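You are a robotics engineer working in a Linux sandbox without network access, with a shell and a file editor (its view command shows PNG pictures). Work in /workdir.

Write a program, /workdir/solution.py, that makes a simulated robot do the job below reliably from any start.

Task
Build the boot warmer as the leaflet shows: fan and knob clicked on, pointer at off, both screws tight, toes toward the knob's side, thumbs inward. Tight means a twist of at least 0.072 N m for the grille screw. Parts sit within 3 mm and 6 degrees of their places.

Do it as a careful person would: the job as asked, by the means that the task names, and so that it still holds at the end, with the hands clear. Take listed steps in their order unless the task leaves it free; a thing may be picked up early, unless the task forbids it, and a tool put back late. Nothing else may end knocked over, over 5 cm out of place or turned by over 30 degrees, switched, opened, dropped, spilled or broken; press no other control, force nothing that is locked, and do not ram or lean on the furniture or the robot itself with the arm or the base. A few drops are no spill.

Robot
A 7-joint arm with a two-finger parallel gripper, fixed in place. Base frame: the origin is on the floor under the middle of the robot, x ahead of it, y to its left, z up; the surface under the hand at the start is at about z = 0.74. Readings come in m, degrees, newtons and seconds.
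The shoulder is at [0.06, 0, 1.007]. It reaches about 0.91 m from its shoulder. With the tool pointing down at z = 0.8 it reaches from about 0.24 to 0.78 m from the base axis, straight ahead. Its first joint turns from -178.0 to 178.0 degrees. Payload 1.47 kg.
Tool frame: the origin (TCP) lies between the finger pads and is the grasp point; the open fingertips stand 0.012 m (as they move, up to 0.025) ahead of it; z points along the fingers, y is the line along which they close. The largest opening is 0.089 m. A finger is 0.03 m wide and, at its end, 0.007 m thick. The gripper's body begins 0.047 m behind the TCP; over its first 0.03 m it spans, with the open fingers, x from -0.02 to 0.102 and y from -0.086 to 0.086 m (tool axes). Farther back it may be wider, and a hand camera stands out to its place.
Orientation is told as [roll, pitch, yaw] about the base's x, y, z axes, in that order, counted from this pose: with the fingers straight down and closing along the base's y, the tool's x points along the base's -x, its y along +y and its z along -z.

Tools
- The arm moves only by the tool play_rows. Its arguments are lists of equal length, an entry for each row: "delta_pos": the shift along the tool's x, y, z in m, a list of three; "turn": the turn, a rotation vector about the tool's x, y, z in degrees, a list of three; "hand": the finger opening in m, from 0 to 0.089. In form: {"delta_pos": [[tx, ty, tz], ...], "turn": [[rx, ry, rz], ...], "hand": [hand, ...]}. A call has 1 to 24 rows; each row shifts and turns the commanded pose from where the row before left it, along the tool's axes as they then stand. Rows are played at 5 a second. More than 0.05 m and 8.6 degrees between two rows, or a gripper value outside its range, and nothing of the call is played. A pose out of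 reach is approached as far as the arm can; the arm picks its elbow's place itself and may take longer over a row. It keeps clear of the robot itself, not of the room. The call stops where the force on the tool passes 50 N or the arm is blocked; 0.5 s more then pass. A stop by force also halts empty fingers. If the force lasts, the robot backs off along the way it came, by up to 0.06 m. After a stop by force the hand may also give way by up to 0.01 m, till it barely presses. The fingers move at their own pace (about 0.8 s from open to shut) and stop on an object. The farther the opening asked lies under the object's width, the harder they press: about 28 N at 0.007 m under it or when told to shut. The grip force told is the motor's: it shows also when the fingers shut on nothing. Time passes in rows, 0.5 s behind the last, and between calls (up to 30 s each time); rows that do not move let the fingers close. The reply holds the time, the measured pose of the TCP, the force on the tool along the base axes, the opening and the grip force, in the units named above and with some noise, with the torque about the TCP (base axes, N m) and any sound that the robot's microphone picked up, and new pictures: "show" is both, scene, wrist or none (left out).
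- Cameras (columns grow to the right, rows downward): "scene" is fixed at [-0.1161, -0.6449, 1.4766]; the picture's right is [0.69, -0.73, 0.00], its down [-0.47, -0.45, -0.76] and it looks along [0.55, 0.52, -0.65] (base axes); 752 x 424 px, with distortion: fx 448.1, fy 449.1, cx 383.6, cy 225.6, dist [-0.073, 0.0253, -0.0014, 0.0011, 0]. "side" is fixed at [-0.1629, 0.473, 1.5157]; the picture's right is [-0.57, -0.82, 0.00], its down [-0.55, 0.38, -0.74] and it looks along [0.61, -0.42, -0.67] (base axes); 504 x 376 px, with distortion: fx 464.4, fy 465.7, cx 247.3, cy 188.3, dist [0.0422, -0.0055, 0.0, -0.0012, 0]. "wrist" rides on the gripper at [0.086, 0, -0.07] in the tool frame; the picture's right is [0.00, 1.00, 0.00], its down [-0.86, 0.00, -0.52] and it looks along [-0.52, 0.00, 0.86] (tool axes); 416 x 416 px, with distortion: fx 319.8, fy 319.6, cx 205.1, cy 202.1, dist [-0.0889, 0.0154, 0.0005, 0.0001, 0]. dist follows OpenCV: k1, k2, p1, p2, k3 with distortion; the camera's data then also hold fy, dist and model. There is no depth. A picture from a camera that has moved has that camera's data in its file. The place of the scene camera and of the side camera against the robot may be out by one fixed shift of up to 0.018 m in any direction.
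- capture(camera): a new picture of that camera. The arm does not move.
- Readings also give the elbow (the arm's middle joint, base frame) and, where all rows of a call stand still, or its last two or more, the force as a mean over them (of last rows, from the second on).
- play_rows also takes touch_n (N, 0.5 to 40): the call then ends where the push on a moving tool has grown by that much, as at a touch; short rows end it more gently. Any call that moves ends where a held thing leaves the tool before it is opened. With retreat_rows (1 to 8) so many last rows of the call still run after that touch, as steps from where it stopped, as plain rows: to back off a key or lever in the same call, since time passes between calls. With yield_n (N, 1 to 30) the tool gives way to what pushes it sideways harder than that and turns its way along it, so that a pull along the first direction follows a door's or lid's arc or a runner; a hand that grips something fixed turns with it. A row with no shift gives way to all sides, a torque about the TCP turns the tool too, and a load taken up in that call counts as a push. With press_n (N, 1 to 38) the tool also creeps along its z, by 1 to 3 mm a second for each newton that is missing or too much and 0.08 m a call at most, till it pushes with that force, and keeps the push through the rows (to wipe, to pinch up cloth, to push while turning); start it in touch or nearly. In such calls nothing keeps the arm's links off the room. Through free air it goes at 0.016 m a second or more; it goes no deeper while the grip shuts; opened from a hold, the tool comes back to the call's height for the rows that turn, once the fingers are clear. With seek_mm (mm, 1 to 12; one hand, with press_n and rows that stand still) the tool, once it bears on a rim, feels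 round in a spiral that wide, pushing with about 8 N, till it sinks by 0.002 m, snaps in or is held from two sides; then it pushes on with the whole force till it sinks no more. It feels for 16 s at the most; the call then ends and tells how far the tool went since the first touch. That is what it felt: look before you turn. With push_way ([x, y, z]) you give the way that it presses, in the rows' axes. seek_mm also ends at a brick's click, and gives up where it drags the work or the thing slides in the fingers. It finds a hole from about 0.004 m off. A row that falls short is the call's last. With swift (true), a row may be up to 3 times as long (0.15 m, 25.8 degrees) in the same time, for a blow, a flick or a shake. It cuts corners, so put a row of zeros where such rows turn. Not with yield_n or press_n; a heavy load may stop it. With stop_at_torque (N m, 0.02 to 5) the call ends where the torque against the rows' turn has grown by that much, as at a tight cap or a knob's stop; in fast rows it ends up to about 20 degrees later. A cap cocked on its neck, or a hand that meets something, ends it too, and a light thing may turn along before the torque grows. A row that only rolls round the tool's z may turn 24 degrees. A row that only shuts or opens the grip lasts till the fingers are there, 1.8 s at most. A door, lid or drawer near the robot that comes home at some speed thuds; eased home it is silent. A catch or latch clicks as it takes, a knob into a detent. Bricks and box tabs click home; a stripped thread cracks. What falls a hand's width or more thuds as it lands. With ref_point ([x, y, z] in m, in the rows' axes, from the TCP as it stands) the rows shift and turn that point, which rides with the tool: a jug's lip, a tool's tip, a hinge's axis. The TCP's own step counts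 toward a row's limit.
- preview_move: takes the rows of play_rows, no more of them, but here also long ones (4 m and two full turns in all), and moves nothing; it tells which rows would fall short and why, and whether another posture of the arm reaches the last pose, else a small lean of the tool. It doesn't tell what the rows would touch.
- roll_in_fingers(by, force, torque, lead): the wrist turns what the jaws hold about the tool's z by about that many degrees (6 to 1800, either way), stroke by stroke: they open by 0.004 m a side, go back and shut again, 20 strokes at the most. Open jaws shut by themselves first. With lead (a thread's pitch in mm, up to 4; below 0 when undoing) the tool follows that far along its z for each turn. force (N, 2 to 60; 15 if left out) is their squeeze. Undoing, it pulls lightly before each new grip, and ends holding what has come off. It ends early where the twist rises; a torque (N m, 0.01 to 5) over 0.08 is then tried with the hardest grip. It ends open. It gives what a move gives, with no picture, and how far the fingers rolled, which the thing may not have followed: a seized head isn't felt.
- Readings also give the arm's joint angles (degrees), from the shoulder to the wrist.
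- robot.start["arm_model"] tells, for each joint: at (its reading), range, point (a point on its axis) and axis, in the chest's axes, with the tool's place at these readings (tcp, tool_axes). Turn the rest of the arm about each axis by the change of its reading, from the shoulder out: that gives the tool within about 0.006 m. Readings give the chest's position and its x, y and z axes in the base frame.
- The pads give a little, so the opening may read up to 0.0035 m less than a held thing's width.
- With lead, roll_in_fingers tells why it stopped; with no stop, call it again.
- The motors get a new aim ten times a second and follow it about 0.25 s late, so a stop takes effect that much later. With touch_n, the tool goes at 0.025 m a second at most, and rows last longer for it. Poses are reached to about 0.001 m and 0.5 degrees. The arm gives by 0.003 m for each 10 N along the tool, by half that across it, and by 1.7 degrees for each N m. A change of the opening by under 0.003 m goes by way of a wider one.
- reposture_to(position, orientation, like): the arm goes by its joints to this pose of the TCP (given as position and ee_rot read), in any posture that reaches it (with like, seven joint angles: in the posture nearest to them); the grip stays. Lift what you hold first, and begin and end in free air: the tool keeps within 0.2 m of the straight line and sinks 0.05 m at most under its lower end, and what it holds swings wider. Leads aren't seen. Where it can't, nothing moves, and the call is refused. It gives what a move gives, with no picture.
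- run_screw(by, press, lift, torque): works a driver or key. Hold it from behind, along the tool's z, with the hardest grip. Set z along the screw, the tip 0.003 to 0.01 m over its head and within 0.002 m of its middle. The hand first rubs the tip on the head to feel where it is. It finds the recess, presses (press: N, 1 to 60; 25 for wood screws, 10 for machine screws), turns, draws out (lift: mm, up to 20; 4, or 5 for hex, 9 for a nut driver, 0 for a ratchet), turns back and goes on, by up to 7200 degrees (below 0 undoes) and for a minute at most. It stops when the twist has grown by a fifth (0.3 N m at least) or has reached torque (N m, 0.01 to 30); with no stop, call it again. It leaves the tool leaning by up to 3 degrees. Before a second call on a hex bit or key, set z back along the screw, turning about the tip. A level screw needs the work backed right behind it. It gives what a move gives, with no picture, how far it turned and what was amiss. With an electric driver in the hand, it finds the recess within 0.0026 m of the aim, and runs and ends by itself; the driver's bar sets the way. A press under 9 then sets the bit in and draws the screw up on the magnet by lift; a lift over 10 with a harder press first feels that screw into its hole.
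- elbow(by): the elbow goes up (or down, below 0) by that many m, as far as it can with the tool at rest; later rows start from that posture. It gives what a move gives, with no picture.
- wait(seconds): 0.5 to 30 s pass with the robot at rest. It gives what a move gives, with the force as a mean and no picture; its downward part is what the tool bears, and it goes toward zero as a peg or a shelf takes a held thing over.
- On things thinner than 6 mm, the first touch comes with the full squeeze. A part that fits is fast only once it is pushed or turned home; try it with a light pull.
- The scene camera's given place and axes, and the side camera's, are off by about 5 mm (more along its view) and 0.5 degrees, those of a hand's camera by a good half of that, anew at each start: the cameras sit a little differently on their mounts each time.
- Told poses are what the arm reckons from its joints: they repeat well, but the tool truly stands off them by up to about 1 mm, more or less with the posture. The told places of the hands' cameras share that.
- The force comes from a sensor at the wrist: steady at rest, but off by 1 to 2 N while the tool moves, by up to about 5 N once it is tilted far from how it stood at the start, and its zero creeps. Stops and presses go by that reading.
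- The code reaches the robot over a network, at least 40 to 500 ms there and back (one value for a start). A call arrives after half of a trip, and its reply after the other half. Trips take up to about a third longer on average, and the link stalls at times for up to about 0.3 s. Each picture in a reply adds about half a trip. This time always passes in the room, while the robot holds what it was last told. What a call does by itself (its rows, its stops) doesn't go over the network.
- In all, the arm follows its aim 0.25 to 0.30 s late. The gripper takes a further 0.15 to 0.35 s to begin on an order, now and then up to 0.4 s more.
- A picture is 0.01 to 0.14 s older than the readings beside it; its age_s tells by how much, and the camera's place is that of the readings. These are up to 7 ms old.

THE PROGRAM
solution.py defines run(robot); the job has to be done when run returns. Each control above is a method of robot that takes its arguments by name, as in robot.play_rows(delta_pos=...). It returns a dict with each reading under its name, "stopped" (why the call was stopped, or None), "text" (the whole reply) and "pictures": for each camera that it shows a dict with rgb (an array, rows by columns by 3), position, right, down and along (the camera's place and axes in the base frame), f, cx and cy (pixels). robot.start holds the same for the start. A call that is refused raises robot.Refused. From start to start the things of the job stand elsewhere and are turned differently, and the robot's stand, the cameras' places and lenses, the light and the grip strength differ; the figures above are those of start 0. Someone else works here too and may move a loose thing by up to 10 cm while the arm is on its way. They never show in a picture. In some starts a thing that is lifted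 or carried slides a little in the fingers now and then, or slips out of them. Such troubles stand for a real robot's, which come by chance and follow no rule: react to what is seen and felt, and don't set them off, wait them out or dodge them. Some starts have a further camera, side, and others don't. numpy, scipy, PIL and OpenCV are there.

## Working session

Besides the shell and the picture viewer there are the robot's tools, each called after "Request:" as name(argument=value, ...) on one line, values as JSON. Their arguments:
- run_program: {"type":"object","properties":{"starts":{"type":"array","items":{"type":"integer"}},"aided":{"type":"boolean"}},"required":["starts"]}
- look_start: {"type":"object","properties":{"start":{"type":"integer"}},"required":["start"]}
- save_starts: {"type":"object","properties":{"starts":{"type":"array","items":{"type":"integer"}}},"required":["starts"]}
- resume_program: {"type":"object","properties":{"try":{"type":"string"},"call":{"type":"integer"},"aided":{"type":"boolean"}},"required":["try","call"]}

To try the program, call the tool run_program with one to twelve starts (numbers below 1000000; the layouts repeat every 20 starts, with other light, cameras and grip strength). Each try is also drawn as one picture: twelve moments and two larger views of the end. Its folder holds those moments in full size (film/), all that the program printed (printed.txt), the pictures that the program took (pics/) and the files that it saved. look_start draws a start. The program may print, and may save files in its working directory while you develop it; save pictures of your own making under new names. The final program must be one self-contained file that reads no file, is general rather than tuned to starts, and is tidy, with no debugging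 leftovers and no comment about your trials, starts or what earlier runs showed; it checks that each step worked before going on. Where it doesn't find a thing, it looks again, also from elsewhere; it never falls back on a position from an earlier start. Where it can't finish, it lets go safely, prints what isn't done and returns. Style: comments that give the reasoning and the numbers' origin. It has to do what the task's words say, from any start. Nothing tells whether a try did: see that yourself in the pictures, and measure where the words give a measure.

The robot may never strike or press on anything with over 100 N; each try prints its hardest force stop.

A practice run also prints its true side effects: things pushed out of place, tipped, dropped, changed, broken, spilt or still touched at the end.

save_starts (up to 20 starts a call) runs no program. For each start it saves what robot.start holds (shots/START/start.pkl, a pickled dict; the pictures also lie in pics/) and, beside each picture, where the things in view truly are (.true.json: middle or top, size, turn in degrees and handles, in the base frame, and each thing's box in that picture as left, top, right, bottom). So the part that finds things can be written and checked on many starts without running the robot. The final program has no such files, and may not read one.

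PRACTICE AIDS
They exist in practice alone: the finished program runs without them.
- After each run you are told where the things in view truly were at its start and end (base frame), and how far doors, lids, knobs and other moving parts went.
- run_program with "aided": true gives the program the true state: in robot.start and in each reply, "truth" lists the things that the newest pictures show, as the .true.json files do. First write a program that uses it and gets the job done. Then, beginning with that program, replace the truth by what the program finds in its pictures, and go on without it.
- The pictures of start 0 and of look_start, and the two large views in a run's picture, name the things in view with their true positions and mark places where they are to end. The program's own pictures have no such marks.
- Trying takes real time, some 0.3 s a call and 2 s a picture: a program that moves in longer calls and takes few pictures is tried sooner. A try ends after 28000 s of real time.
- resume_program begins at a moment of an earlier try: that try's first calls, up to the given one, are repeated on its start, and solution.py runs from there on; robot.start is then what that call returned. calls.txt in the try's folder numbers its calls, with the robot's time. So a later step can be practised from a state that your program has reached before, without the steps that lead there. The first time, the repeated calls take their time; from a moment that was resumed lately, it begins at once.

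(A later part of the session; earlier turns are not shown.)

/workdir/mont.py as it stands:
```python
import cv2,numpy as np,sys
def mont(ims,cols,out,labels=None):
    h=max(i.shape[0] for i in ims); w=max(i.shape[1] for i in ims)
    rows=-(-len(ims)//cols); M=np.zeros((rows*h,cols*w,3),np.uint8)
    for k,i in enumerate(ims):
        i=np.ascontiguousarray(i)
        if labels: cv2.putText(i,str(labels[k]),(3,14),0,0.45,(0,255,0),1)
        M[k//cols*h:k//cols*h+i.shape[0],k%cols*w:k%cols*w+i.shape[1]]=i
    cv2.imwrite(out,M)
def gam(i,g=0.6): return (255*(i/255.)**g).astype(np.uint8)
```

```bash
cd /workdir && cat src/f_arm.py && cat x_drv.py && cat x_map.py && cat res.py && cat devtail.py
```

```text
# ---------------------------------------------------------------- the arm

DOWN = np.diag([-1.0, 1.0, -1.0])  # the tool's axes at roll, pitch and yaw 0


def tool_axes(yaw, tilt=0.0):
    """The tool with its camera toward yaw, and its fingers swung that way by tilt from straight down."""
    return rotation([0, 0, yaw + 180]) @ DOWN @ rotation([0, tilt, 0])


def azimuth(point):
    return heading(np.asarray(point) - SHOULDER)


def blend(one, other, share):
    """The pose a share of the way from one pose to another."""
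    turn = rotation_vector(one[:3, :3].T @ other[:3, :3])
    return pose(one[:3, 3] + share * (other[:3, 3] - one[:3, 3]), one[:3, :3] @ rotation(share * turn))


def gap_between(one, other):
    """The distance and the angle between two poses."""
    return np.linalg.norm(one[:3, 3] - other[:3, 3]), np.linalg.norm(rotation_vector(one[:3, :3].T @ other[:3, :3]))


class Chain:
    """The arm's kinematics, from the robot's own model."""

    def __init__(self, start):
        model = start["arm_model"]
        chest = pose(start["chest position"], np.array(start["chest axes"]).T)
        self.at, self.limits = np.array(model["at"]), np.array(model["range"])
        self.points, self.axes = carry(chest, model["point"]), unit(np.array(model["axis"]) @ chest[:3, :3].T)
        self.tool = chest @ pose(model["tcp"], Rotation.from_matrix(np.array(model["tool_axes"]).T).as_matrix())

    def forward(self, joints):
        """The tool's pose, and each joint's point and axis."""
        moved, points, axes = np.eye(4), [], []
        for point, axis, change in zip(self.points, self.axes, joints - self.at):
            points.append(moved[:3, :3] @ point + moved[:3, 3])
            axes.append(moved[:3, :3] @ axis)
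            turn = rotation(axis * change)
            moved = moved @ pose(point - turn @ point, turn)
        return moved @ self.tool, np.array(points), np.array(axes)

    def solve(self, tool, like=None):
        """Joint angles for a pose, with the elbow up and clear of the joints' ends, or None; near like, if given."""
        wrist = carry(tool, [0, 0, -0.247])
        if np.linalg.norm(wrist - SHOULDER) > 0.725:  # upper arm, forearm and the wrist's offset together
            return None
        facing = azimuth(wrist)
        roll = wrap(facing - heading(np.cross(UP, tool[:3, 1])))
        # The third joint stays at 0, unless swinging the elbow out is what keeps the last joint off its end.
        seeds = [] if like is None else [like.copy()]
        seeds += [np.array([facing - swing, 10, swing, 95, 0, 65, roll], float)
                  for swing in ((0, 30, -30, 60, -60) if abs(roll) > 140 else (0,))]
        free = [0, 1, 3, 4, 5, 6]
        for joints in seeds:
            for _ in range(30):
                reached, points, axes = self.forward(joints)
                turn = cv2.Rodrigues(tool[:3, :3] @ reached[:3, :3].T)[0].ravel()
                miss = np.r_[tool[:3, 3] - reached[:3, 3], 0.3 * turn]
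                if np.linalg.norm(miss) < 1e-4:
                    joints[6] = wrap(joints[6])
                    # The elbow is straight at 23 degrees.
                    if joints[3] > 40 and np.all(np.abs(joints - self.limits.mean(1)) < np.ptp(self.limits, axis=1) / 2 - 12):
                        return joints
                    break
                slopes = np.vstack([np.cross(axes, reached[:3, 3] - points).T, 0.3 * axes.T])[:, free]
                step = slopes.T @ np.linalg.solve(slopes @ slopes.T + 1e-4 * np.eye(6), miss)
                joints[free] += np.degrees(step) * min(1, 0.4 / np.abs(step).max())
        return None

    def links(self, joints):
        """Points along the forearm and the wrist, which are about 0.11 m thick."""
        tool, points, _ = self.forward(joints)
        flange = carry(tool, [0, 0, -0.247])
        return np.vstack([np.linspace(points[3], points[5], 9), np.linspace(points[5], flange, 3)])


def strain(joints):
    """How awkward a posture is: a wrist rolled far, an elbow nearly straight or swung out, a wrist nearly in line."""
    return (ramp(abs(joints[6]), 110, 165) + 2 * ramp(joints[3], 60, 40) + ramp(abs(joints[2]), 0, 20)
            + ramp(abs(joints[5]), 25, 5) + ramp(abs(joints[4]), 60, 110))


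class Arm:
    """The robot's controls. aim is the commanded pose, which the rows count from, and tool is the measured one."""

    def __init__(self, robot):
        self.robot, self.chain = robot, Chain(robot.start)
        self.mount = np.eye(4)  # the hand camera's true pose against its told one
        self.note(robot.start)
        self.aim, self.hand = self.tool, min(self.opening, WIDE_OPEN)
        self.heard = ""

    def note(self, reply):
        self.reply, self.swinging = reply, False
        self.tool = pose(reply["position"], Rotation.from_euler("xyz", reply["ee_rot"], degrees=True).as_matrix() @ DOWN)
        self.opening, self.joints = reply["opening"], np.array(reply["joint angles"])

    def look(self):
        """A picture from the hand. Its place is the steadiest reading of the tool's, so the next move counts from that."""
        if self.swinging:
            self.move(self.aim)
        picture = Picture(self.robot.capture(camera="wrist")["pictures"]["wrist"], self.opening)
        picture.frame, self.aim = picture.told @ self.mount, picture.tool
        return picture

    def play(self, rows, touch=None, press=None):
        self.note(self.robot.play_rows(delta_pos=[row[:3, 3].tolist() for row in rows],
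                                       turn=[rotation_vector(row[:3, :3]).tolist() for row in rows],
                                       hand=[float(self.hand)] * len(rows),
                                       **({"touch_n": touch} if touch else {"press_n": press} if press else {})))
        self.heard += "".join(line for line in self.reply["text"].split("\n") if line.startswith("heard"))

    def is_at(self, goal):
        length, angle = gap_between(self.tool, goal)
        return length < 6 * MM and angle < 3

    def move(self, goal, touch=None, stride=0.04, rest=0):
        """Goes straight to a pose, stopping where the push grows by touch N. Tells whether it got there."""
        start = self.aim
        length, angle = gap_between(start, goal)
        count = int(max(1, np.ceil(length / stride), np.ceil(angle / 8)))
        poses = [blend(start, goal, min(row / count, 1)) for row in range(count + rest + 1)]
        steps = [inverse(before) @ after for before, after in zip(poses, poses[1:])]
        for first in range(0, len(steps), 24):
            self.play(steps[first:first + 24], touch)
            if self.reply["stopped"]:
                self.aim = self.tool
                if "on the row's line" in self.reply["text"] and length > MM:
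                    share = (self.tool[:3, 3] - start[:3, 3]) @ (goal[:3, 3] - start[:3, 3]) / length ** 2
                    self.aim = blend(start, goal, share)
                return False
        if not self.is_at(goal):  # the arm may only be late
            self.play([np.eye(4)] * 4)
        self.aim = goal if self.is_at(goal) else self.tool
        return self.is_at(goal)

    def settle(self):
        """Takes the pose where the tool stands as its aim, so that it presses no more."""
        self.move(self.tool)

    def grip(self, opening):
        self.hand = float(np.clip(opening, 0, WIDE_OPEN))
        self.move(self.aim, rest=2)

    def swing(self, goal, joints):
        """Goes by the joints to a pose in free air. Tells whether it got there."""
        angles = Rotation.from_matrix(goal[:3, :3] @ DOWN).as_euler("xyz", degrees=True)
        try:
            self.note(self.robot.reposture_to(position=goal[:3, 3].tolist(), orientation=angles.tolist(), like=joints.tolist()))
        except self.robot.Refused:
            return False
        self.swinging = True  # such a move ends before the arm has quite come to rest
        arrived = not self.reply["stopped"] and gap_between(self.tool, goal)[0] < 6 * MM
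        self.aim = goal if arrived else self.tool
        return arrived

def _rows(self,steps,**k):
    a=self.arm; a.note(self.robot.play_rows(delta_pos=[[0,0,z] for z,t in steps],turn=[[0,0,t] for z,t in steps],hand=[0.0]*len(steps),**k)); a.aim=a.tool; return a.reply
def _drive(self,seat):
    def over(height,turn=0):
        point=carry(self.bench.base.frame,[*seat.frame[:2,3],height]); return pose(point+self.hold[2,3]*UP+SHAFT*UP,tool_axes(azimuth(point)+turn))
    self.travel(over(0.04)); self.go(over(0.04)); self.check_base(self.arm.look(),(6,4,3,2))
    self.go(over(0.024)); self.go(over(0.024,135))
    self.arm.move(over(0,135),touch=2,stride=3*MM); _log('touched')
    for k in range(13):
        _rows(self,[(1.5*MM,0)]+[(0.05*MM,22.5)]*4,stop_at_torque=0.2)
        if not self.arm.reply['stopped']: _rows(self,[(0.05*MM,22.5)]*8,stop_at_torque=0.2)
        if self.arm.reply['stopped']: break
        _rows(self,[(-5*MM,0)]+[(0,-22.5)]*12); self.arm.look()
        _rows(self,[(3*MM,0)]*3,touch_n=2)
    _log('strokes',k)
    for k in range(3): _rows(self,[(0,2)])
    self.go(raised(self.arm.aim,0.02)); self.arm.look()
    self.hold=pose([0,0,self.hold[2,3]])
Job.drive=_drive
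_in_s=Job.in_socket
Job.in_socket=lambda s,o,h,sh:_in_s(s,110.8 if o==109.5 else o,h,sh)
_fd=Job.follow_driver
def _fol(s):
    if s.hold[2,2]>.9: s.check_base(s.arm.look(),(10,6,4,3,2)); return 0
    return _fd(s)
Job.follow_driver=_fol
def _go_on(j): j.tighten_screws(0)

def _go_on(j):
    j.planner.tried=[]; j.take_driver(); j.set_driver_straight(); seat=j.loose_screws[0]; a=j.arm; L=j.hold[2,3]+SHAFT
    def over(h,x=0,y=0,turn=0):
        point=carry(j.bench.base.frame,[seat.frame[0,3],seat.frame[1,3],h]); ax=tool_axes(azimuth(point)+turn)
        return pose(point+L*UP+ax@np.array([x,y,0])*MM,ax)
    def rep(tag,turn=0):
        a.play([np.eye(4)]*3); r=a.reply; o=over(0,turn=turn); tip=carry(inverse(o),carry(a.tool,L*UP))-L*UP
        _log('MAP',tag,np.round(tip*[1,1,-1]*1e3,1).tolist(),'F',np.round(o[:3,:3].T@r['mean force'],2).tolist(),'T',np.round(o[:3,:3].T@r['torque'],3).tolist())
    j.travel(over(0.04)); j.go(over(0.04)); j.look_at_base(); j.go(over(0.024)); _log(a.reply['text'])
    a.move(over(0),touch=1,stride=0.6*MM); rep('first'); h=(a.tool[2,3]-over(0)[2,3])+4*MM
    for x,y in sorted(itertools.product(range(-3,4),repeat=2),key=lambda p:np.hypot(*p))[:37]:
        j.go(over(h,x,y)); rep(f'free {x} {y}')
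        a.move(over(h-6.5*MM,x,y),touch=1,stride=0.3*MM); rep(f'down {x} {y}')
        if (x,y)==(0,0): a.look()
        a.move(raised(a.aim,5*MM))
    j.go(over(h+5*MM)); a.look()
"""res.py run call [patches]: builds solution.py that continues from the snapshot at<call>.p; prints the call to resume from"""
import sys,base64,zlib,subprocess,re,glob
run,call=sys.argv[1],int(sys.argv[2])
blob=base64.b64encode(zlib.compress(open(f'runs/{run}/at{call:04d}.p','rb').read())).decode()
calls=[int(m[1]) for m in re.finditer(r'^      #(\d+) ',open(f'runs/{run}/log.txt').read(),re.M) if int(m[1])<=call]
open('x_res.py','w').write(f'''
_BLOB={blob!r}
def _load(robot):
    import base64,zlib
    S=_pk.loads(zlib.decompress(base64.b64decode(_BLOB))); st=S['state']; r=_R(robot); now=robot.start; r.start=S['start']
    j=Job(r); j.arm.note(now); j.arm.aim=S['aim']; j.arm.hand=S['hand']; j.arm.mount=st['mount']; _N[0]={calls[-1]}
    K={{k.name:k for k in LOOSE_KINDS}}; b=Bench.__new__(Bench); b.base=Thing(BASE,st['base']); b.leaflet=Thing(LEAFLET,st['leaflet']); b.things=[]; b.bare=S['bare']; b.top=Solid(S['top'])
    for n,F,f in st['things']: t=Thing(K[n],F); t.fitted=f; b.things.append(t)
    j.bench=b; j.planner=Planner(j.arm.chain,b); j.homes={{K[k]:v for k,v in S['homes'].items()}}
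    for seat,d in zip(j.seats,S['done']):
        if d: seat.thing=min([t for t in b.things if t.kind is seat.kind],key=lambda t:apart(t.frame,b.base.frame@seat.frame))
    j.loose_screws=j.loose_screws[2-S['screws']:]
    return j
def _go_on(j):
    for seat in j.seats:
        if seat.kind is KNOB and j.loose_screws: j.attempt(j.tighten_screws,times=20); j.attempt(j.tidy)
        if not seat.thing: j.attempt(j.fit_part,seat)
def run(robot):
    try: _go_on(_load(robot))
    except Exception: _log(_tb.format_exc()); raise
''')
subprocess.run(['python3','build.py','x_res.py']+sys.argv[3:]); print('resume from call',calls[-1])


# ======== development only
import pickle as _pk, time as _tm, os as _os, builtins as _bi, traceback as _tb
_P=[None]; _L=open('log.txt','w'); _J=[None]; _N=[0,0]; _depth=[0]
def _log(*a): _bi.print(*a,file=_L,flush=True)
def _exc():
    import sys; e=sys.exc_info()[1]
    if e is not None and not isinstance(e,Setback): _log(_tb.format_exc()); _bi.print('EXCEPTION',_tb.format_exc()[-400:])
def _clk(): return _J[0].arm.reply['clock'] if _J[0] and hasattr(_J[0],'arm') else 0
def print(*a):
    _log(f'[{_clk():.0f} #{_N[0]}] >>>',*a); _exc()
    if not str(a[0]).startswith(('fitted','tightened')): _bi.print(f'{_clk():.0f}',*a)
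def _f(F): return f'({F[0,3]*1e3:.1f},{F[1,3]*1e3:.1f},{F[2,3]*1e3:.1f};{heading(F[:,0]):.1f})'
def _d(A,B):
    D=inverse(A)@B; return f'd{np.round(D[:3,3]*1e3,1).tolist()} r{np.round(rotation_vector(D[:3,:3]),1).tolist()}'
class _R:
    def __init__(s,r): s.r=r; s.start=r.start; s.Refused=r.Refused
    def __getattr__(s,n):
        def f(**k):
            try: o=getattr(s.r,n)(**k)
            except s.Refused as e: _log('   REFUSED',n,str(e)[:200]); raise
            _N[0]+=1
            ex=[l for l in o['text'].split('\n') if l.split(':')[0] not in ('clock','position','ee_rot','force','torque','opening','gripper_force','joint angles','elbow','chest position','chest axes','mean force',"joints allow a turn about the tool's z of")]
            if n!='capture':
                _log(f"      #{_N[0]} {n[:4]}{len(k.get('hand',[])) or ''} {('T%g'%k['touch_n']) if 'touch_n' in k else ''} t{o['clock']:.0f} p{o['position']} {o['ee_rot']} F{o['force']} Tz{o['torque'][2]} op{o['opening']*1e3:.1f}/{o['gripper_force']} q7 {o['joint angles'][6]:.0f}",[e[:160] for e in ex] or '')
            s.last=o; return o
        return f
def _state(j):
    b=j.bench
    return None if b is None else dict(base=b.base.frame,leaflet=b.leaflet.frame,things=[(t.kind.name,t.frame,t.fitted) for t in b.things],held=j.held and j.held.kind.name,hold=j.hold,mount=j.arm.mount)
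_look=Arm.look
def _lk(self):
    p=_look(self); _N[1]+=1; o=self.robot.last; p.n=_N[1]; p.truth=o.get('truth',[]); _P[0]=p
    _pk.dump(dict(data=o['pictures']['wrist'],tool=p.tool,opening=p.opening,mount=self.mount,truth=p.truth,state=_state(_J[0]),clock=o.get('clock')),open(f'p{_N[1]:03d}.pkl','wb'))
    _log(f'      picture {_N[1]}'); j=_J[0]
    if j.held:
        t=_true(p,j.held.kind,p.tool@j.hold)
        if t: _log(f'   p{p.n} true-held',np.round(p.tool[:3,:3].T@(np.array(t['centre'])-carry(p.tool@j.hold,j.held.kind.shape.middle))*1e3,1).tolist(),'yaw',round(wrap(t['yaw']-heading((p.tool@j.hold)[:,0]),360/(j.held.kind.turns or 360))),'tilt',t['tilt'],'op',round(p.opening*1e3,1))
    return p
def _true(p,kind,F):
    c=[t for t in p.truth if t['name']=={'grille':'fan grille','screw':'grille screw','knob':'timer knob'}.get(kind.name,kind.name) or (kind is KNOB and 'knob' in t['name'])]
    t=min(c,key=lambda t:np.linalg.norm(np.array(t['centre'])-carry(F,kind.shape.middle)),default=None)
    return t if t and np.linalg.norm(np.array(t['centre'])-carry(F,kind.shape.middle))<0.06 else None
def _mount(s,c,r,t,*a): _log('   mount',np.round(s.arm.mount[:3,3]*1e3,2),rotation_vector(s.arm.mount[:3,:3]).round(2),'missing',[k.name for k in s.bench.missing()])
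Arm.look=_lk
def _wrap(cls,name,before=None,after=None):
    fn=getattr(cls,name)
    def g(self,*a,**k):
        c=before(self,*a,**k) if before else None; t=_tm.process_time()
        r=fn(self,*a,**k)
        if after: after(self,c,r,_tm.process_time()-t,*a)
        return r
    setattr(cls,name,g)
def _way(w): return 'NO WAY' if not w.grasp else f'{w.thing.kind.name} {_f(w.thing.frame)} cost {w.cost:.1f} w {w.grasp.width*1e3:.0f} gap {w.grasp.gap*1e3:.1f} tilt {tilt_of(w.grasp.tool(w.thing.frame)):.0f} skew {w.skew} tips {np.round(carry(inverse(w.grasp.hold),[0,0,tip_depth(w.grasp.width)])*1e3,1).tolist()} short {w.short*1e3:.0f}'+(f' lean {w.thing.lean:.0f}>{Thing(w.thing.kind,w.goal).lean:.0f} endtilt {tilt_of(w.grasp.tool(w.goal)):.0f}' if w.thing.fallen and w.goal is not None else '')
_wrap(Handling,'take',lambda s,w:_log(f'[{_clk():.0f}] take',_way(w)))
for _n in ('look_around','look_everywhere','shift','set_down','recover','clear_way','stand_up','drag'): _wrap(Handling,_n,lambda s,*a,_n=_n,**k:_log(f'[{_clk():.0f}] {_n}'))
_wrap(Handling,'check_hold',lambda s,p:s.hold,lambda s,c,r,t,*a:_log(f'   hold',_d(inverse(c),inverse(s.hold)) if c is not s.hold and not np.allclose(c,s.hold) else 'same',f'cpu {t:.1f}'))
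_wrap(Job,'check_base',lambda s,*a:s.bench.base.frame,lambda s,c,r,t,*a:_log(f'   base {r:.2f}',_d(c,s.bench.base.frame),_f(s.bench.base.frame)))
_wrap(Job,'press_home',None,lambda s,c,r,t,seat,home,short:_log(f'   press {r} left {(s.arm.tool[2,3]-home[2,3])*1e3:.1f} short {short*1e3:.0f}'))
_wrap(Job,'find_mouth',None,lambda s,c,r,t,seat,*a:seat.mouth and _log('   mouth',np.round(r*1e3,1).tolist()))
_E=[]
_go0=Handling.go
def _go1(s,tool,*a,**k):
    _go0(s,tool,*a,**k)
    if s.held: _E.append(np.round(((s.arm.tool@s.hold)[:2,3]-(tool@s.hold)[:2,3])*1e3,1).tolist())
Handling.go=_go1
_wrap(Job,'enter',lambda *a:_E.clear(),lambda s,c,r,t,seat,rim:_log(f'   enter {r} at {(s.arm.tool[2,3]-rim[2,3])*1e3:.1f}',_E,np.round(((s.arm.tool@s.hold)[:2,3]-(rim@s.hold)[:2,3])*1e3,1).tolist()))
_wrap(Job,'follow_driver',None,lambda s,c,r,t,*a:_log('   driver lean',r[0],'G',round(r[1]*1e3),f'cpu {t:.1f}'))
_wrap(Bench,'review',lambda s,p,target=None:{t:t.frame for t in s.things},lambda s,c,r,t,p,*a:_log('   review',[f'{x.kind.name} {x.score:.2f} {gap_between(F,x.frame)[0]*1e3:.1f}mm {gap_between(F,x.frame)[1]:.0f}d' for x,F in c.items() if x.frame is not F],'GONE',[x.kind.name for x in r],f'cpu {t:.1f}'))
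_wrap(Bench,'search',lambda s,*a,**k:list(s.things),lambda s,c,r,t,*a:_log('   search',[k.name for k in a[1]] if len(a[1])<9 else 'all',a[2:],[f'{x.kind.name} {x.score:.2f} {_f(x.frame)}'+('' if x.kind is DRIVER or abs(x.frame[2,2])>.99 else ' FALLEN') for x in s.things if x not in c],f'cpu {t:.1f}'))
_wrap(Bench,'sightings',None,lambda s,c,r,t,kind,pics,*a:a or _log('   sightings',kind.name,f'p{pics[0].n}-{pics[-1].n}',[f'{x.score:.2f} {np.round(x.middle*1e3).astype(int).tolist()}' for x in r[0][:2]],f'cpu {t:.0f}'))
def _ex(s,c,r,t,thing,pics):
    tt=next(filter(None,(_true(p,thing.kind,thing.frame) for p in pics)),None)
    _log('   examine',thing.kind.name,f'p{pics[0].n}-{pics[-1].n}' if pics else '',f'{thing.score:.2f}',np.round(thing.middle*1e3).astype(int).tolist(),'lean',round(thing.lean),'down',np.round(-thing.frame[2,:3],2).tolist(),'TRUE',tt and (np.round((np.array(tt['centre'])-thing.middle)*1e3).astype(int).tolist(),tt['tilt']),f'cpu {t:.0f}')
    _pk.dump(dict(kind=thing.kind.name,before=c,after=thing.frame,ns=[p.n for p in pics]),open(f'ex{_N[1]:03d}.p','wb'))
_wrap(Bench,'examine',lambda s,thing,pics:thing.frame,_ex)
def _sit(s,c,r,t,thing):
    tt=_true(_P[0],thing.kind,thing.frame)
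    _log('   sitting',thing.kind.name,r if r is None else round(r*1e3,1),f'pics {_N[1]-c} p{_N[1]} cpu {t:.1f}',tt and (np.round((np.array(tt['centre'])-thing.middle)*1e3,1).tolist(),round(wrap(tt['yaw']-heading(thing.frame[:,0]),360/(thing.kind.turns or 360))),tt['tilt']))
_wrap(Job,'sitting',lambda s,*a:_N[1],_sit)
def _snap(s,*a,**k):
    b=s.bench
    _pk.dump(dict(state=_state(s),bare=b.bare,top=b.top.corners,homes={k.name:v for k,v in s.homes.items()},call=_N[0],aim=s.arm.aim,hand=s.arm.hand,start={k:v for k,v in s.robot.start.items() if k!='pictures'},done=[x.thing is not None for x in s.seats],screws=len(s.loose_screws)),open(f'at{_N[0]:04d}.p','wb'))
    _log(f'[{_clk():.0f}] ==== call {_N[0]}',a[0].__name__,[x.kind.name for x in a[1:]])
_wrap(Job,'attempt',_snap); _wrap(Handling,'survey',None,_mount)
_init=Job.__init__
def _in(s,r): _J[0]=s; _init(s,r)
Job.__init__=_in
_run=run
def run(robot):
    try: _run(_R(robot))
    except Exception: _log(_tb.format_exc()); raise
```

```bash
cd /workdir && cat src/i_handling.py && cat src/d_parts.py | grep -n -i -B1 -A12 "driver" | head -80
```

```text
# ---------------------------------------------------------------- looking, carrying, taking and setting down

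class Setback(Exception):
    """A step did not go as it should, and may be tried again."""


def view_of(point, yaw, distance, tilt=0.0):
    """The tool pose from which the hand camera, standing toward yaw, has a point in the middle of its picture."""
    axes = tool_axes(yaw, tilt)
    return pose(point - axes @ carry(CAMERA, distance * UP), axes)


def overview(facing, widths=(50, 50)):
    """Two fans of views over the bench: straight down on its near half, slanted on its far half.

    The hand stays over 1.02 m, which is above everything on the bench, and short of the wall.
    """
    near, far = (np.linspace(-width, width, 1 + round(2 * width / step)) for width, step in zip(widths, (25, 20)))
    views = []
    for turns, radius, height, tilt in [(near[::-1], 0.44, 1.13, 31), (far, 0.56, 1.15, 51)]:
        for turn in facing + turns:
            axes = tool_axes(turn, tilt)
            views.append(pose([*(SHOULDER + radius * spin(turn)[:3, 0])[:2], height] - axes @ CAMERA[:3, 3], axes))
    return views


class Handling:
    """What the robot does with any thing on the bench. held is the thing in the hand, and hold its pose in the tool frame."""

    def __init__(self, robot):
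        self.robot, self.arm = robot, Arm(robot)
        # A picture with nothing in it to measure can make the arithmetic fail; that counts as a setback too.
        self.setbacks = (Setback, robot.Refused, ValueError, IndexError, cv2.error)
        self.bench = self.planner = None
        self.held = self.hold = self.first_sight = None
        self.doubted = None  # the thing that was last reached for
        self.visited = []  # where this step has looked closely for missing things
        self.held_opening = 0.0
        self.handled = set()  # the kinds of which one has been in the hand
        self.survey_turns = itertools.cycle((10, -8, 3))
        self.homes = {}  # where the things stood that are not parts, and must stand again

    # -- looking

    def views(self, poses):
        """Pictures from those of some poses in free air that the arm can take."""
        pictures = []
        for tool in poses:
            joints = self.arm.chain.solve(tool)
            if joints is not None and self.arm.swing(tool, joints):
                pictures.append(self.arm.look())
        return pictures

    def turn_over(self, base, height, turns):
        """Pictures with the tool upright over the base's middle, turned by its last joint alone."""
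        spot = base[:3, 3] + height * UP
        return self.views([pose(spot, tool_axes(azimuth(spot) + turn)) for turn in turns])

    def rise_to_survey(self):
        """Lifts the empty hand above the leaflet, which is 0.26 m tall, and opens it."""
        if self.planner:
            self.rise()
            facing = azimuth(self.arm.tool[:3, 3])
            self.travel(pose(SHOULDER + 0.42 * spin(facing)[:3, 0] + 0.05 * UP, tool_axes(facing)))
        else:
            self.arm.move(raised(self.arm.aim, max(0, 1.05 - self.arm.aim[2, 3])))
        self.arm.grip(WIDE_OPEN)

    def survey(self):
        """Finds the base, the hand camera's true place, the leaflet and the loose things."""
        self.rise_to_survey()
        rough, match = sight_base([Picture(self.robot.start["pictures"]["scene"])])
        if match < 0.6:
            rough, match = sight_base(self.views(overview(10, (100, 100))))
        facing = azimuth(rough[:3, 3])
        wide = self.views(overview(facing))
        base, _ = find_base(wide)
        high = self.turn_over(base, 0.2, (0, -120, 120))
        base, share = find_base(high) if len(high) == 3 else (base, 0)
        if share < 0.1:
            raise Setback("the base was not found")
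        self.arm.mount, base = calibrate([high, self.turn_over(base, 0.095, (120, 0, -120))], wide, base)
        self.arm.move(raised(self.arm.aim, 0.06))
        for picture in wide:
            picture.frame = picture.told @ self.arm.mount
        self.bench = Bench(base, find_leaflet(wide, base)[0], wide + high)
        self.planner = Planner(self.arm.chain, self.bench)
        self.bench.search(wide + high, LOOSE_KINDS)
        if self.bench.missing():
            self.look_everywhere(self.bench.missing())

    def look_everywhere(self, kinds):
        """Looks over the whole bench again, wider and each time from other places."""
        self.rise_to_survey()
        self.track_down(kinds, self.views(overview(azimuth(self.bench.base.frame[:3, 3]) + next(self.survey_turns), (62, 70))))

    def track_down(self, kinds, pictures):
        """Takes a close look at the likeliest places where some pictures suggest a missing thing, new places first."""
        def visits(thing, spots):
            return sum(np.linalg.norm(thing.middle - spot) < 0.015 + thing.kind.shape.radius for spot in spots)

        for kind in [kind for kind in self.bench.missing() if kind in kinds]:
            found, visited = [thing for thing in self.bench.sightings(kind, pictures)[0] if thing.score > 0.3], []
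            for thing in sorted(found, key=lambda thing: 0.1 * visits(thing, self.visited) - thing.score):
                if kind in self.bench.missing() and len(visited) < 4 and not visits(thing, visited):
                    visited.append(thing.middle)
                    self.bench.things.append(thing)
                    self.inspect(thing)
            self.visited += visited

    def inspect(self, thing):
        """Finds how a thing lies, from close by and from three sides. If it is not there, it is forgotten."""
        distances = (0.14 + 1.8 * thing.kind.shape.radius) * np.array([1, 1.25, 1.6])
        self.bench.examine(thing, list(self.side_views(thing.middle, distances, (0, 15, -10), [thing])))
        if thing.score < (0.35 if thing.kind is SCREW else 0.45):
            self.bench.things.remove(thing)

    def look_again(self, thing):
        self.inspect(thing)
        if thing not in self.bench.things:
            self.look_around(thing.middle, [thing.kind])

    def side_views(self, point, distances, slants, but=()):
        """Pictures of a point from one side after another, if possible with nothing in between but some things.

        The fingers lean by the first of the slants that can be had; far out they have to point away from the robot.
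        """
        self.rise()
        self.arm.grip(WIDE_OPEN)
        for turn in (0, 100, -100):
            space, screens = Space(self.bench.all()), Space(self.bench.all(but))
            views = [view_of(point, azimuth(point) + turn * share, distance, tilt) for distance in distances
                     for share, tilt in [(1, slant) for slant in slants] + [(0.5, 55), (0.25, 55), (0.6, 31), (0.1, 60)]]
            views.sort(key=lambda view: screens.room(np.linspace(carry(view, CAMERA[:3, 3]), point + 5 * MM * UP, 40)) < 0)
            view = next((view for view in views if self.planner.reach_cost([view], space) < np.inf
                         and self.planner.has_room(space, view, None, WIDE_OPEN, None, 0.02)), None)
            if view is not None:
                self.travel(view)
                self.go(view)
                yield self.arm.look()

    def look_around(self, point, kinds):
        """Looks for missing things near a point, and if they are not there, everywhere."""
        pictures = list(self.side_views(np.r_[point[:2], TABLE], (0.34, 0.42), (15, 0)))
        kinds = kinds + [thing.kind for picture in pictures for thing in self.bench.review(picture)]
        self.track_down(kinds, pictures)
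        if set(kinds) & set(self.bench.missing()):
            self.look_everywhere(kinds)

    def review(self, target=None):
        """Takes a picture and checks the bench against it. What has been moved is looked for at once."""
        gone = self.bench.review(self.arm.look(), target)
        for thing in gone:
            if thing.kind in self.bench.missing():
                self.look_around(thing.middle, [other.kind for other in gone])
        if gone:
            raise Setback(f"the {gone[0].kind.name} was not where it had been")

    # -- moving

    def load(self):
        return None if self.held is None else carry(self.hold, self.held.kind.shape.skin)

    def grips(self):
        """The fingers are asked to shut well under the thing's width, so they close in when it is lost."""
        return self.arm.opening > self.held_opening - max(2.5 * MM, 0.15 * min(self.held_opening, 0.035))

    def check_grip(self):
        if self.held and not self.grips():
            raise Setback(f"the {self.held.kind.name} slipped out of the fingers")

    def go(self, tool, touch=None, stride=0.04):
        """A straight move that has to arrive."""
        arrived = self.arm.move(tool, touch, stride, rest=1)
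        self.check_grip()
        if not arrived:
            raise Setback(f"a move fell short ({self.arm.reply['stopped']})")

    def rise(self, extra=0.0):
        """Takes the hand straight up from among the parts."""
        above = next(self.planner.aloft(self.arm.aim, self.arm.opening, self.load(), self.arm.joints, extra), None)
        goal = above[0] if above else raised(self.arm.aim, max(0.03, TABLE + 0.22 - self.arm.aim[2, 3]))
        if gap_between(self.arm.aim, goal)[0] > 2 * MM:
            self.arm.move(goal)
            self.check_grip()

    def travel(self, goal):
        """Goes up and over to a pose from which the way to a goal is straight and free.

        The robot makes its own check of such a way; where it refuses, higher ways are tried.
        """
        for extra in (0, 0.06, 0.13, 0.2):
            self.rise(extra)
            for stops in itertools.islice(self.planner.routes(self.arm.joints, goal, self.arm.opening, self.load(), extra), 4):
                before = self.arm.tool
                arrived = all(self.arm.swing(*stop) for stop in stops)
                self.check_grip()
                if arrived:
                    return
                if gap_between(before, self.arm.tool)[0] > MM:
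                    break
        raise Setback("no free way was found")

    # -- taking and setting down

    def take(self, way):
        """Looks at a thing from afar and from close by, takes it and lifts it off the bench."""
        thing, grasp = way.thing, way.grasp

        def tool():
            return raised(grasp.tool(turned(thing, way.skew)), grasp.feel)

        self.doubted = thing
        self.planner.tried.append(tool())
        self.rise()
        self.arm.grip(grasp.opening)
        self.travel(backed(tool(), LOOK))
        for close in (False, True):
            planned = thing.frame
            if close:
                self.go(backed(tool(), LOOK))
            self.review(thing if close else None)
            space = Space(self.bench.all(but=[thing]))
            if gap_between(planned, thing.frame)[1] > 20 or space.hand_room(tool(), grasp.opening) < 0.3 * MM:
                raise Setback(f"the {thing.kind.name} needs another grasp")
        self.go(backed(tool(), 0.04))
        touched = not self.arm.move(tool(), touch=4, rest=1)
        if gap_between(self.arm.tool, tool())[0] > 3 * MM:
            raise Setback(f"the fingers met something on their way to the {thing.kind.name}")
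        if touched or grasp.feel and not self.arm.move(raised(tool(), -grasp.feel - 2 * MM), touch=1.5, stride=MM):
            self.arm.move(raised(self.arm.tool, 0.6 * MM))
        self.arm.grip(grasp.width - SQUEEZE)
        if not -4.5 * MM < self.arm.opening - grasp.width < 2.5 * MM + 0.6 * MM * abs(way.skew):
            self.arm.grip(grasp.opening)
            raise Setback(f"the fingers did not close on the {thing.kind.name} as they should")
        # The pads centre the thing between them and turn it square; along them it stays where it stood.
        off = carry(inverse(self.arm.tool), tool()[:3, 3] - grasp.feel * UP) * [1, 0, 1]
        self.held, self.hold, self.held_opening = thing, shifted(grasp.hold, off), self.arm.opening
        self.bench.things.remove(thing)
        self.handled.add(thing.kind)
        self.trace(self.arm.look())
        self.go(raised(tool(), 0.03), stride=0.015)

    def trace(self, picture):
        """Notes how the held thing looks, so that a slide between the pads will show."""
        self.first_sight = Tracing(picture, self.held.kind.shape, picture.tool @ self.hold, self.bench.shapes()), self.hold

    def check_hold(self, picture):
        """Follows a thing that has slid between the pads, down by its weight or up where it was pushed, and tilted in doing so."""
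        tool, (tracing, gripped) = picture.tool, self.first_sight
        if len(tracing.points) < 20:  # it was hidden when it was gripped
            return self.trace(picture)
        closing, pads = tool[:3, 1], (tip_depth(self.held_opening) - 8 * MM) * UP
        up = unit(UP - closing * closing[2])
        freedom = np.array([[*up, 0, 0, 0], [*np.cross(tool[:3, :3] @ pads, closing), *closing]])

        def merit(frame):
            # Edges behind the thing can pass for its own, so the farther it would have tilted, the less that is believed.
            return tracing.agreement(picture, frame) / (1 + (gap_between(tool, frame)[1] / 14) ** 2)

        now = max(tool, tool @ self.hold @ inverse(gripped), key=merit)
        starts = [now]
        if merit(now) < 0.45:
            starts += sorted((nudged(tool, np.array([slide * MM, np.radians(tilt)]) @ freedom)
                              for slide in np.arange(-12, 5, 1.5) for tilt in range(-10, 11, 2)), key=merit)[-3:]
        best = max((fit(tracing, start, [picture], freedom, (3, 2, 2))[0] for start in starts), key=merit)
        # A screw's edges are partly reflections, which move by themselves, so it takes more to believe them.
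        if merit(best) > max((1.7 if self.held.kind is SCREW else 1.15) * merit(now) + 0.03, 0.25):
            self.hold = inverse(tool) @ best @ gripped
        elif merit(now) > 0.25:
            self.hold = inverse(tool) @ now @ gripped

    def let_go(self, gap):
        """Opens the hand where it is; the thing is taken to stay where it was held."""
        thing = self.held
        thing.frame = self.arm.tool @ self.hold
        self.held = None
        self.bench.things.append(thing)
        self.arm.settle()
        self.arm.grip(self.held_opening + 2 * gap)
        return thing

    def set_down(self, goal):
        """Brings the held thing to a pose on the bench, by touch, and leaves it there."""
        self.travel(raised(goal @ inverse(self.hold), 0.02))
        self.check_hold(self.arm.look())
        self.go(raised(goal @ inverse(self.hold), 0.02))
        self.arm.move(raised(self.arm.aim, -0.026), touch=2, stride=(1 if self.held.kind is SCREW else 3) * MM)
        self.check_grip()
        thing = self.let_go(4 * MM)
        thing.frame = goal
        self.rise()

    def free_spots(self, thing):
        return self.planner.free_spots(thing, [Thing(kind, frame) for kind, frame in self.homes.items()])

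    def shift(self, thing, onward=None):
        """Takes a thing to a free spot in easy reach."""
        way = self.planner.to_bench(thing, self.free_spots(thing), onward)
        if way.grasp:
            self.take(way)
            self.set_down(way.goal)
        else:
            self.drag(thing)
        if thing.fallen or not way.grasp:
            self.look_again(thing)

    def drag(self, thing):
        """Where the fingers cannot get round a thing, they press lightly on its top and draw it away."""
        tools = self.planner.to_drag(thing)
        self.doubted = thing
        if not tools:
            raise Setback(f"no way was found to take the {thing.kind.name}")
        self.rise()
        self.arm.grip(0)
        self.travel(raised(tools[0], 0.015))
        self.go(raised(tools[0], 0.015))
        self.arm.move(raised(tools[0], -6 * MM), touch=2, stride=2 * MM)
        self.arm.play([pose((inverse(tools[0]) @ tools[1])[:3, 3] / 8)] * 8, press=3)
        self.arm.aim = self.arm.tool
        self.go(raised(self.arm.aim, 0.02))

    def stand_up(self, thing):
        """A step toward having a fallen thing on its foot. It may first need a place and a turn that suit the arm."""
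        spots = self.free_spots(thing)
        way = self.planner.to_upright(thing, spots[:2])
        if way.grasp:
            self.take(way)
            self.set_down(way.goal)
            self.look_again(thing)
        elif not self.clear_way(lambda ignore: self.planner.to_bench(thing, spots[:1], ignore=ignore).grasp, [thing.frame]):
            self.shift(thing, lambda stand_in: self.planner.to_upright(stand_in, [stand_in.middle], [thing]).cost)

    def clear_way(self, works, near):
        """Moves a loose part aside without which a step could be planned. Tells whether there was one."""
        loose = [thing for thing in self.bench.things if not thing.fitted and thing.kind not in (BLOCK, DRIVER)]
        blockers = [thing for thing in loose if 0.005 < min(apart(thing.frame, frame) for frame in near) < 0.25]
        if not blockers or works([]) or not works(blockers):
            return False
        for thing in sorted(blockers, key=lambda thing: -min(apart(thing.frame, frame) for frame in near)):
            if works(rest := [other for other in blockers if other is not thing]):
                blockers = rest
        for thing in blockers:
            self.shift(thing)
        return bool(blockers)

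    def recover(self):
        """After a setback: puts back what is still held and looks closely at it, or looks for what has fallen."""
        if self.held and self.grips():
            try:
                self.go(raised(self.arm.aim, 0.02))
                self.set_down(self.held.frame)
            except self.setbacks as setback:
                print(f"setback: {setback}")
        if self.held:
            kind, where = self.held.kind, carry(self.arm.tool @ self.hold, self.held.kind.shape.middle)
            if self.grips():
                self.arm.move(raised(self.arm.aim, TABLE - self.arm.aim[2, 3]), touch=2)
                self.bench.things.remove(self.let_go(4 * MM))
            self.held = None
            self.look_around(where, [kind])
        elif self.doubted in self.bench.things and not self.doubted.fitted:
            self.look_again(self.doubted)
        self.doubted = None
        self.rise()
62-
63:def driver_section(diameter, behind):
64-    return circle(diameter, -behind, steps=16)
65-
66-
67-FAN = Kind("fan wheel", 1, "grey", Shape(
68-    [loft(circle(16, 0), circle(16, 23), circle(14, 24))]
69-    + [Solid(carry(spin(turn), np.vstack([oblong(17.6, 1.5, 0.5, x=15.8, y=3), oblong(17.6, 1.5, 10.2, x=15.8, y=-3)])))
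70-       for turn in range(0, 360, 60)], [Mark(circle(4.6, 0), 1, -1)]), 6,
71-    round_grips(16, (12, 23)) + [Grip(way, 45, (-12, 12), (1, 10), cost=3, firm=False) for way in (30, 90, 150)], settles=60)
72-FILTER = Kind("filter pad", 1, "green", Shape(
73-    [loft(*[oblong(side, side, z) for side, z in [(54.4, 0), (58, 1.8), (58, 14.2), (54.4, 16)]])]), 4,
74-    [Grip(way, 58, (-27, 27), (2, 14)) for way in (0, 90)], reversible=True, settles=60)
75-GRILLE = Kind("grille", 1, "grey", Shape(
--
108-    [Grip(90, 26, (-13, 13), (2, 19)), Grip(0, 52.5, (-3, 3), (39, 47), middle=7.2, cost=4, firm=False)])
109:# The driver's origin is where the shaft leaves the handle, and its z runs to the tip. Neck and cap are yellow.
110-# It lies on handle and tip, which sets its axis 13.3 mm high and 3.2 degrees downhill.
111-SHAFT = 101 * MM
112:DRIVER = Kind("screwdriver", 1, "yellow", Shape(
113:    [loft(*[driver_section(*section) for section in sections]) for sections in [
114-        [(19.4, 0), (26.4, 5), (24, 22)], [(33, 83), (32, 92), (26.7, 97.5), (13.6, 100.5)],
115-        [(24, 22), (31.8, 44), (33, 83)], [(1, -101), (5.5, -96), (5.5, 0)]]]), 0,
116-    tinted=(0, 1), stands=[pose(UP * 13.3 * MM, rotation([0, 93.2, 0]))])
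117-BLOCK = Kind("wooden block", 1, "pale", Shape([block(80, 36, 0, 16, 4)], [Mark(circle(4.6, 16, x), 1) for x in (-20, 20)]), 2)
118-
119-# Large things are looked for first, so that a piece of one is not taken for a small one.
120:LOOSE_KINDS = [BOOT, GLOVE, DRIVER, FILTER, COLLAR, POD, KNOB, BOOT_TUBE, GRILLE, FAN, GLOVE_TUBE, BLOCK, SCREW]
121-
122-# The base's origin is the middle of its top; its knob is toward -y. The fingers can enter the fan's pocket.
123-BOOT_SOCKETS, GLOVE_SOCKETS = [(-92, 51), (92, 51)], [(-92, -40), (92, -40)]
124-POCKET, SCREW_HOLES, KNOB_SHAFT = (0, 15), [(0, -29), (0, 59)], (0, -66)
125-BASE = Kind("base", 1, "dark", Shape(
126-    [block(270, 180, -55, 0, 14)],
127-    [Mark(oblong(40.8, 30.8, 0, 0, *at), 1) for at in BOOT_SOCKETS] + [Mark(oblong(25.8, 19.8, 0, 0, *at), 1) for at in GLOVE_SOCKETS]
128-    + [Mark(oblong(58.8, 58.8, 0, 0, *POCKET), 1)]), 1,
129-    body=Shape([block(106, 180, -55, 0, x=x) for x in (-82, 82)] + [block(58, 76, -55, 0, y=-52), block(58, 46, -55, 0, y=67),
130-                                                                    block(58, 58, -55, -33, y=15)]))
131-# The knob's shaft, the print beside it, the fan's shaft and the leaflet's white border can pass for a screw.
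132-FITTINGS = Shape([block(96, 20, 0, 13, y=-66), block(12, 12, -35, -20, y=15)])
```

```bash
cd /workdir && grep -n "driver lean\|>>>\|run_\|====" runs/038_start42/log.txt | sed -n '/tighten_screws/,$p' | cut -c1-330 | head -70; cat lib.py | head -60
```

```text
334:[321] ==== call 247 tighten_screws []
369:   driver lean -2.0 G 22 cpu 0.1
378:      #285 run_  t436 p[0.4114, 0.3421, 0.9833] [0.0, 0.4, 90.3] F[0.2, -0.2, -1.0] Tz0.02 op31.6/25.9 q7 135 ['turned: 797.0']
379:      #286 run_  t448 p[0.4116, 0.344, 0.9786] [-0.1, 0.5, 94.3] F[0.2, 0.1, -0.7] Tz0.02 op31.6/25.6 q7 131 ['turned: 0.0', 'stopped: the bit has found no recess']
381:[449 #287] >>> setback: a screw did not come tight (the bit has found no recess)
394:   driver lean 0.0 G 16 cpu 0.3
403:      #306 run_  t532 p[0.4117, 0.341, 0.9721] [1.1, -1.1, 94.9] F[-0.1, 0.3, -0.8] Tz0.01 op31.6/25.2 q7 128 ['turned: 716.0']
404:      #307 run_  t576 p[0.4125, 0.3448, 0.9636] [0.5, -0.2, 170.9] F[0.5, 0.6, 3.2] Tz0.03 op31.6/24.8 q7 55 ['turned: 657.0', 'stopped: the twist has grown']
405:      #308 run_  t591 p[0.4131, 0.3444, 0.9634] [-0.1, -0.4, -12.4] F[0.4, -0.1, -0.6] Tz0.01 op31.6/24.9 q7 -121 ['turned: 5.0', 'stopped: the twist has grown']
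407:[592 #309] >>> tightened: screw
420:   driver lean -4.0 G 12 cpu 0.2
429:      #328 run_  t680 p[0.4731, 0.4047, 0.9731] [-0.3, -1.3, 79.4] F[0.2, -0.3, -0.7] Tz0.02 op31.6/24.5 q7 142 ['turned: 41.0']
430:      #329 run_  t703 p[0.4774, 0.3981, 0.9597] [0.5, -0.1, 150.5] F[-0.4, -0.7, 0.8] Tz0.03 op31.2/24.7 q7 73 ['turned: 273.0', 'stopped: the bit has found no recess']
432:[704 #330] >>> setback: a screw did not come tight (the bit has found no recess)
445:   driver lean -10.0 G 10 cpu 0.2
454:      #349 run_  t783 p[0.4738, 0.4048, 0.9637] [-0.1, 0.4, 83.2] F[-0.1, -0.4, -0.5] Tz0.02 op31.2/25.1 q7 139 ['turned: 909.0']
455:      #350 run_  t831 p[0.4766, 0.4041, 0.9569] [0.2, 0.9, -59.2] F[-0.2, -0.5, -0.4] Tz0.01 op31.2/24.6 q7 -70 ['turned: 874.0', 'stopped: the twist has grown']
456:      #351 run_  t894 p[0.4746, 0.4022, 0.957] [-0.2, 0.7, -111.9] F[0.0, -0.6, 0.8] Tz0.02 op31.2/24.6 q7 -20 ['turned: 0.0', 'stopped: the bit has found no recess']
458:[896 #352] >>> setback: a screw did not come tight (the bit has found no recess)
471:   driver lean -12.0 G 10 cpu 0.2
480:      #371 run_  t933 p[0.4728, 0.4049, 0.9579] [-0.8, 1.1, 130.7] F[0.3, -0.1, 0.6] Tz0.01 op31.2/24.5 q7 92 ['turned: 34.0', 'stopped: the twist has grown']
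481:      #372 run_  t996 p[0.4771, 0.3982, 0.9574] [0.1, 0.9, -114.8] F[0.1, -0.3, -0.8] Tz0.01 op31.2/24.6 q7 -19 ['turned: 0.0', 'stopped: the bit has found no recess']
483:[997 #373] >>> setback: a screw did not come tight (the bit has found no recess)
496:   driver lean -12.0 G 10 cpu 0.2
505:      #392 run_  t1085 p[0.4721, 0.4043, 0.9569] [-0.1, 1.1, -141.3] F[0.1, -0.9, 0.8] Tz0.02 op31.2/24.2 q7 7 ['turned: 0.0', 'stopped: the bit has found no recess']
507:[1086 #393] >>> setback: a screw did not come tight (the bit has found no recess)
521:   driver lean -13.0 G 8 cpu 0.3
522:[1102 #405] >>> setback: the screwdriver did not come straight
530:[1109 #411] >>> setback: a move fell short (stopped in row 2: the force on the tool changed by as much as was asked; the commanded pose now lies on the row's line, as far along as the tool got)
538:[1117 #417] >>> setback: a move fell short (stopped in row 2: the force on the tool changed by as much as was asked; the commanded pose now lies on the row's line, as far along as the tool got)
546:[1124 #423] >>> setback: a move fell short (stopped in row 2: the force on the tool changed by as much as was asked; the commanded pose now lies on the row's line, as far along as the tool got)
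554:[1131 #429] >>> setback: a move fell short (stopped in row 2: the force on the tool changed by as much as was asked; the commanded pose now lies on the row's line, as far along as the tool got)
562:[1138 #435] >>> setback: a move fell short (stopped in row 2: the force on the tool changed by as much as was asked; the commanded pose now lies on the row's line, as far along as the tool got)
570:[1146 #441] >>> setback: a move fell short (stopped in row 2: the force on the tool changed by as much as was asked; the commanded pose now lies on the row's line, as far along as the tool got)
578:[1153 #447] >>> setback: a move fell short (stopped in row 2: the force on the tool changed by as much as was asked; the commanded pose now lies on the row's line, as far along as the tool got)
586:[1160 #453] >>> setback: a move fell short (stopped in row 2: the force on the tool changed by as much as was asked; the commanded pose now lies on the row's line, as far along as the tool got)
594:[1167 #459] >>> setback: a move fell short (stopped in row 2: the force on the tool changed by as much as was asked; the commanded pose now lies on the row's line, as far along as the tool got)
602:[1175 #465] >>> setback: a move fell short (stopped in row 2: the force on the tool changed by as much as was asked; the commanded pose now lies on the row's line, as far along as the tool got)
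610:[1182 #471] >>> setback: a move fell short (stopped in row 2: the force on the tool changed by as much as was asked; the commanded pose now lies on the row's line, as far along as the tool got)
618:[1189 #477] >>> setback: a move fell short (stopped in row 2: the force on the tool changed by as much as was asked; the commanded pose now lies on the row's line, as far along as the tool got)
626:[1196 #483] >>> setback: a move fell short (stopped in row 2: the force on the tool changed by as much as was asked; the commanded pose now lies on the row's line, as far along as the tool got)
634:[1204 #489] >>> setback: a move fell short (stopped in row 2: the force on the tool changed by as much as was asked; the commanded pose now lies on the row's line, as far along as the tool got)
635:[1204 #489] >>> stopped: too many setbacks
638:   driver lean -16.0 G 8 cpu 0.2
658:[1232 #510] >>> not done: fit a knob, fit a scent pod, fit a scent pod, fit a boot tube, fit a boot tube, fit a drip collar, fit a drip collar, fit a boot nozzle, fit a boot nozzle, fit a glove tube, fit a glove tube, fit a glove nozzle, fit a glove nozzle, tighten a screw
import sys,glob,pickle,json,time
for _f in sorted(glob.glob('/workdir/src/*.py')): exec(compile(open(_f).read(),_f,'exec'))
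from mont import mont,gam
def cam_in_tool(st):
    m=st['arm_model']; A=np.array(st['chest axes']).T
    T=pose(A@m['tcp']+st['chest position'],Rotation.from_matrix(A@np.array(m['tool_axes']).T).as_matrix())
    return inverse(T)@Picture(st['pictures']['wrist']).told
CIT=cam_in_tool(pickle.load(open('/workdir/shots/0/start.pkl','rb')))
def load(f,mount=np.eye(4)):
    o=pickle.load(open(f,'rb')); p=Picture(o['pictures']['wrist'],o.get('arm',{}).get('opening',0.089))
    p.frame=p.told@mount; p.truth=o.get('truth',[]); return p
def overlay(p,shape,frame,size=280,g=0.75,others=(),half=None):
    c=p.project(carry(frame,shape.middle)); u=p.project(carry(frame,shape.corners)); h=half or max(18,np.abs(u-c).max()*1.15); k=size/2/h
    im=cv2.warpAffine(gam(p.rgb,g)[...,::-1].copy(),np.array([[k,0,size/2-k*c[0]],[0,k,size/2-k*c[1]]]),(size,size),flags=cv2.INTER_CUBIC)
    e=Edges(p,shape,frame,2,others)
    for q,w,o in zip(p.project(carry(frame,e.points)),e.weights,e.offsets):
        cv2.circle(im,tuple(((q-c)*k*8+size*4).astype(int)),8,(0,255,0) if abs(o)<.7 and w>.3 else (0,0,255),-1,cv2.LINE_AA,3)
    return im
def draw(p,shapes,g=0.8):
    im=gam(p.rgb,g)[...,::-1].copy()
    for sh,F in shapes:
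        if not p.shows(carry(F,sh.corners)).any(): continue
        e=Edges(p,sh,F,2,[s for s in shapes if s[1] is not F])
        for q,w,o in zip(p.project(carry(F,e.points)),e.weights,e.offsets): cv2.circle(im,tuple((q*8).astype(int)),4,(0,255,0) if abs(o)<1 and w>.3 else (0,0,255),-1,cv2.LINE_AA,3)
    return im
def xyy(F): return (np.round(F[:3,3]*1000,1).tolist(),round(float(heading(F[:,0])),1))
KINDS={k.name:k for k in LOOSE_KINDS}
def pic(run,n):
    o=pickle.load(open(f'/workdir/runs/{run}/p{n:03d}.pkl','rb')); p=Picture(o['data'],o['opening']); p.frame=p.told@o['mount']; p.truth=o['truth']; p.state=o['state']; p.clock=o['clock']; p.n=n; return p
def shapes_of(p,held=True):
    s=p.state
    if not s: return []
    L=[(BASE.shape,s['base'])]+[(KINDS[n].shape,F) for n,F,_ in s['things']]
    if s['held'] and held: L.append((KINDS[s['held']].shape,p.tool@s['hold']))
    return L
def sheet(run,ns,out='v/a.png',cols=4,dr=True,size=416):
    ims=[]
    for n in ns:
        p=pic(run,n); im=draw(p,shapes_of(p)) if dr else gam(p.rgb,0.8)[...,::-1].copy(); ims.append(cv2.resize(im,(size,size),interpolation=cv2.INTER_AREA))
    mont(ims,cols,out,list(ns))
def job_at(run,call):
    S=pickle.load(open(f'/workdir/runs/{run}/at{call:04d}.p','rb')); st=S['state']
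    class R: start=S['start']; Refused=KeyError
    j=Job(R); j.arm.mount=st['mount']; b=Bench.__new__(Bench); b.base=Thing(BASE,st['base']); b.leaflet=Thing(LEAFLET,st['leaflet']); b.things=[]; b.bare=S['bare']; b.top=Solid(S['top'])
    for n,F,f in st['things']: t=Thing(KINDS[n],F); t.fitted=f; b.things.append(t)
    j.bench=b; j.planner=Planner(j.arm.chain,b); j.homes={KINDS[k]:v for k,v in S['homes'].items()}; return j
```

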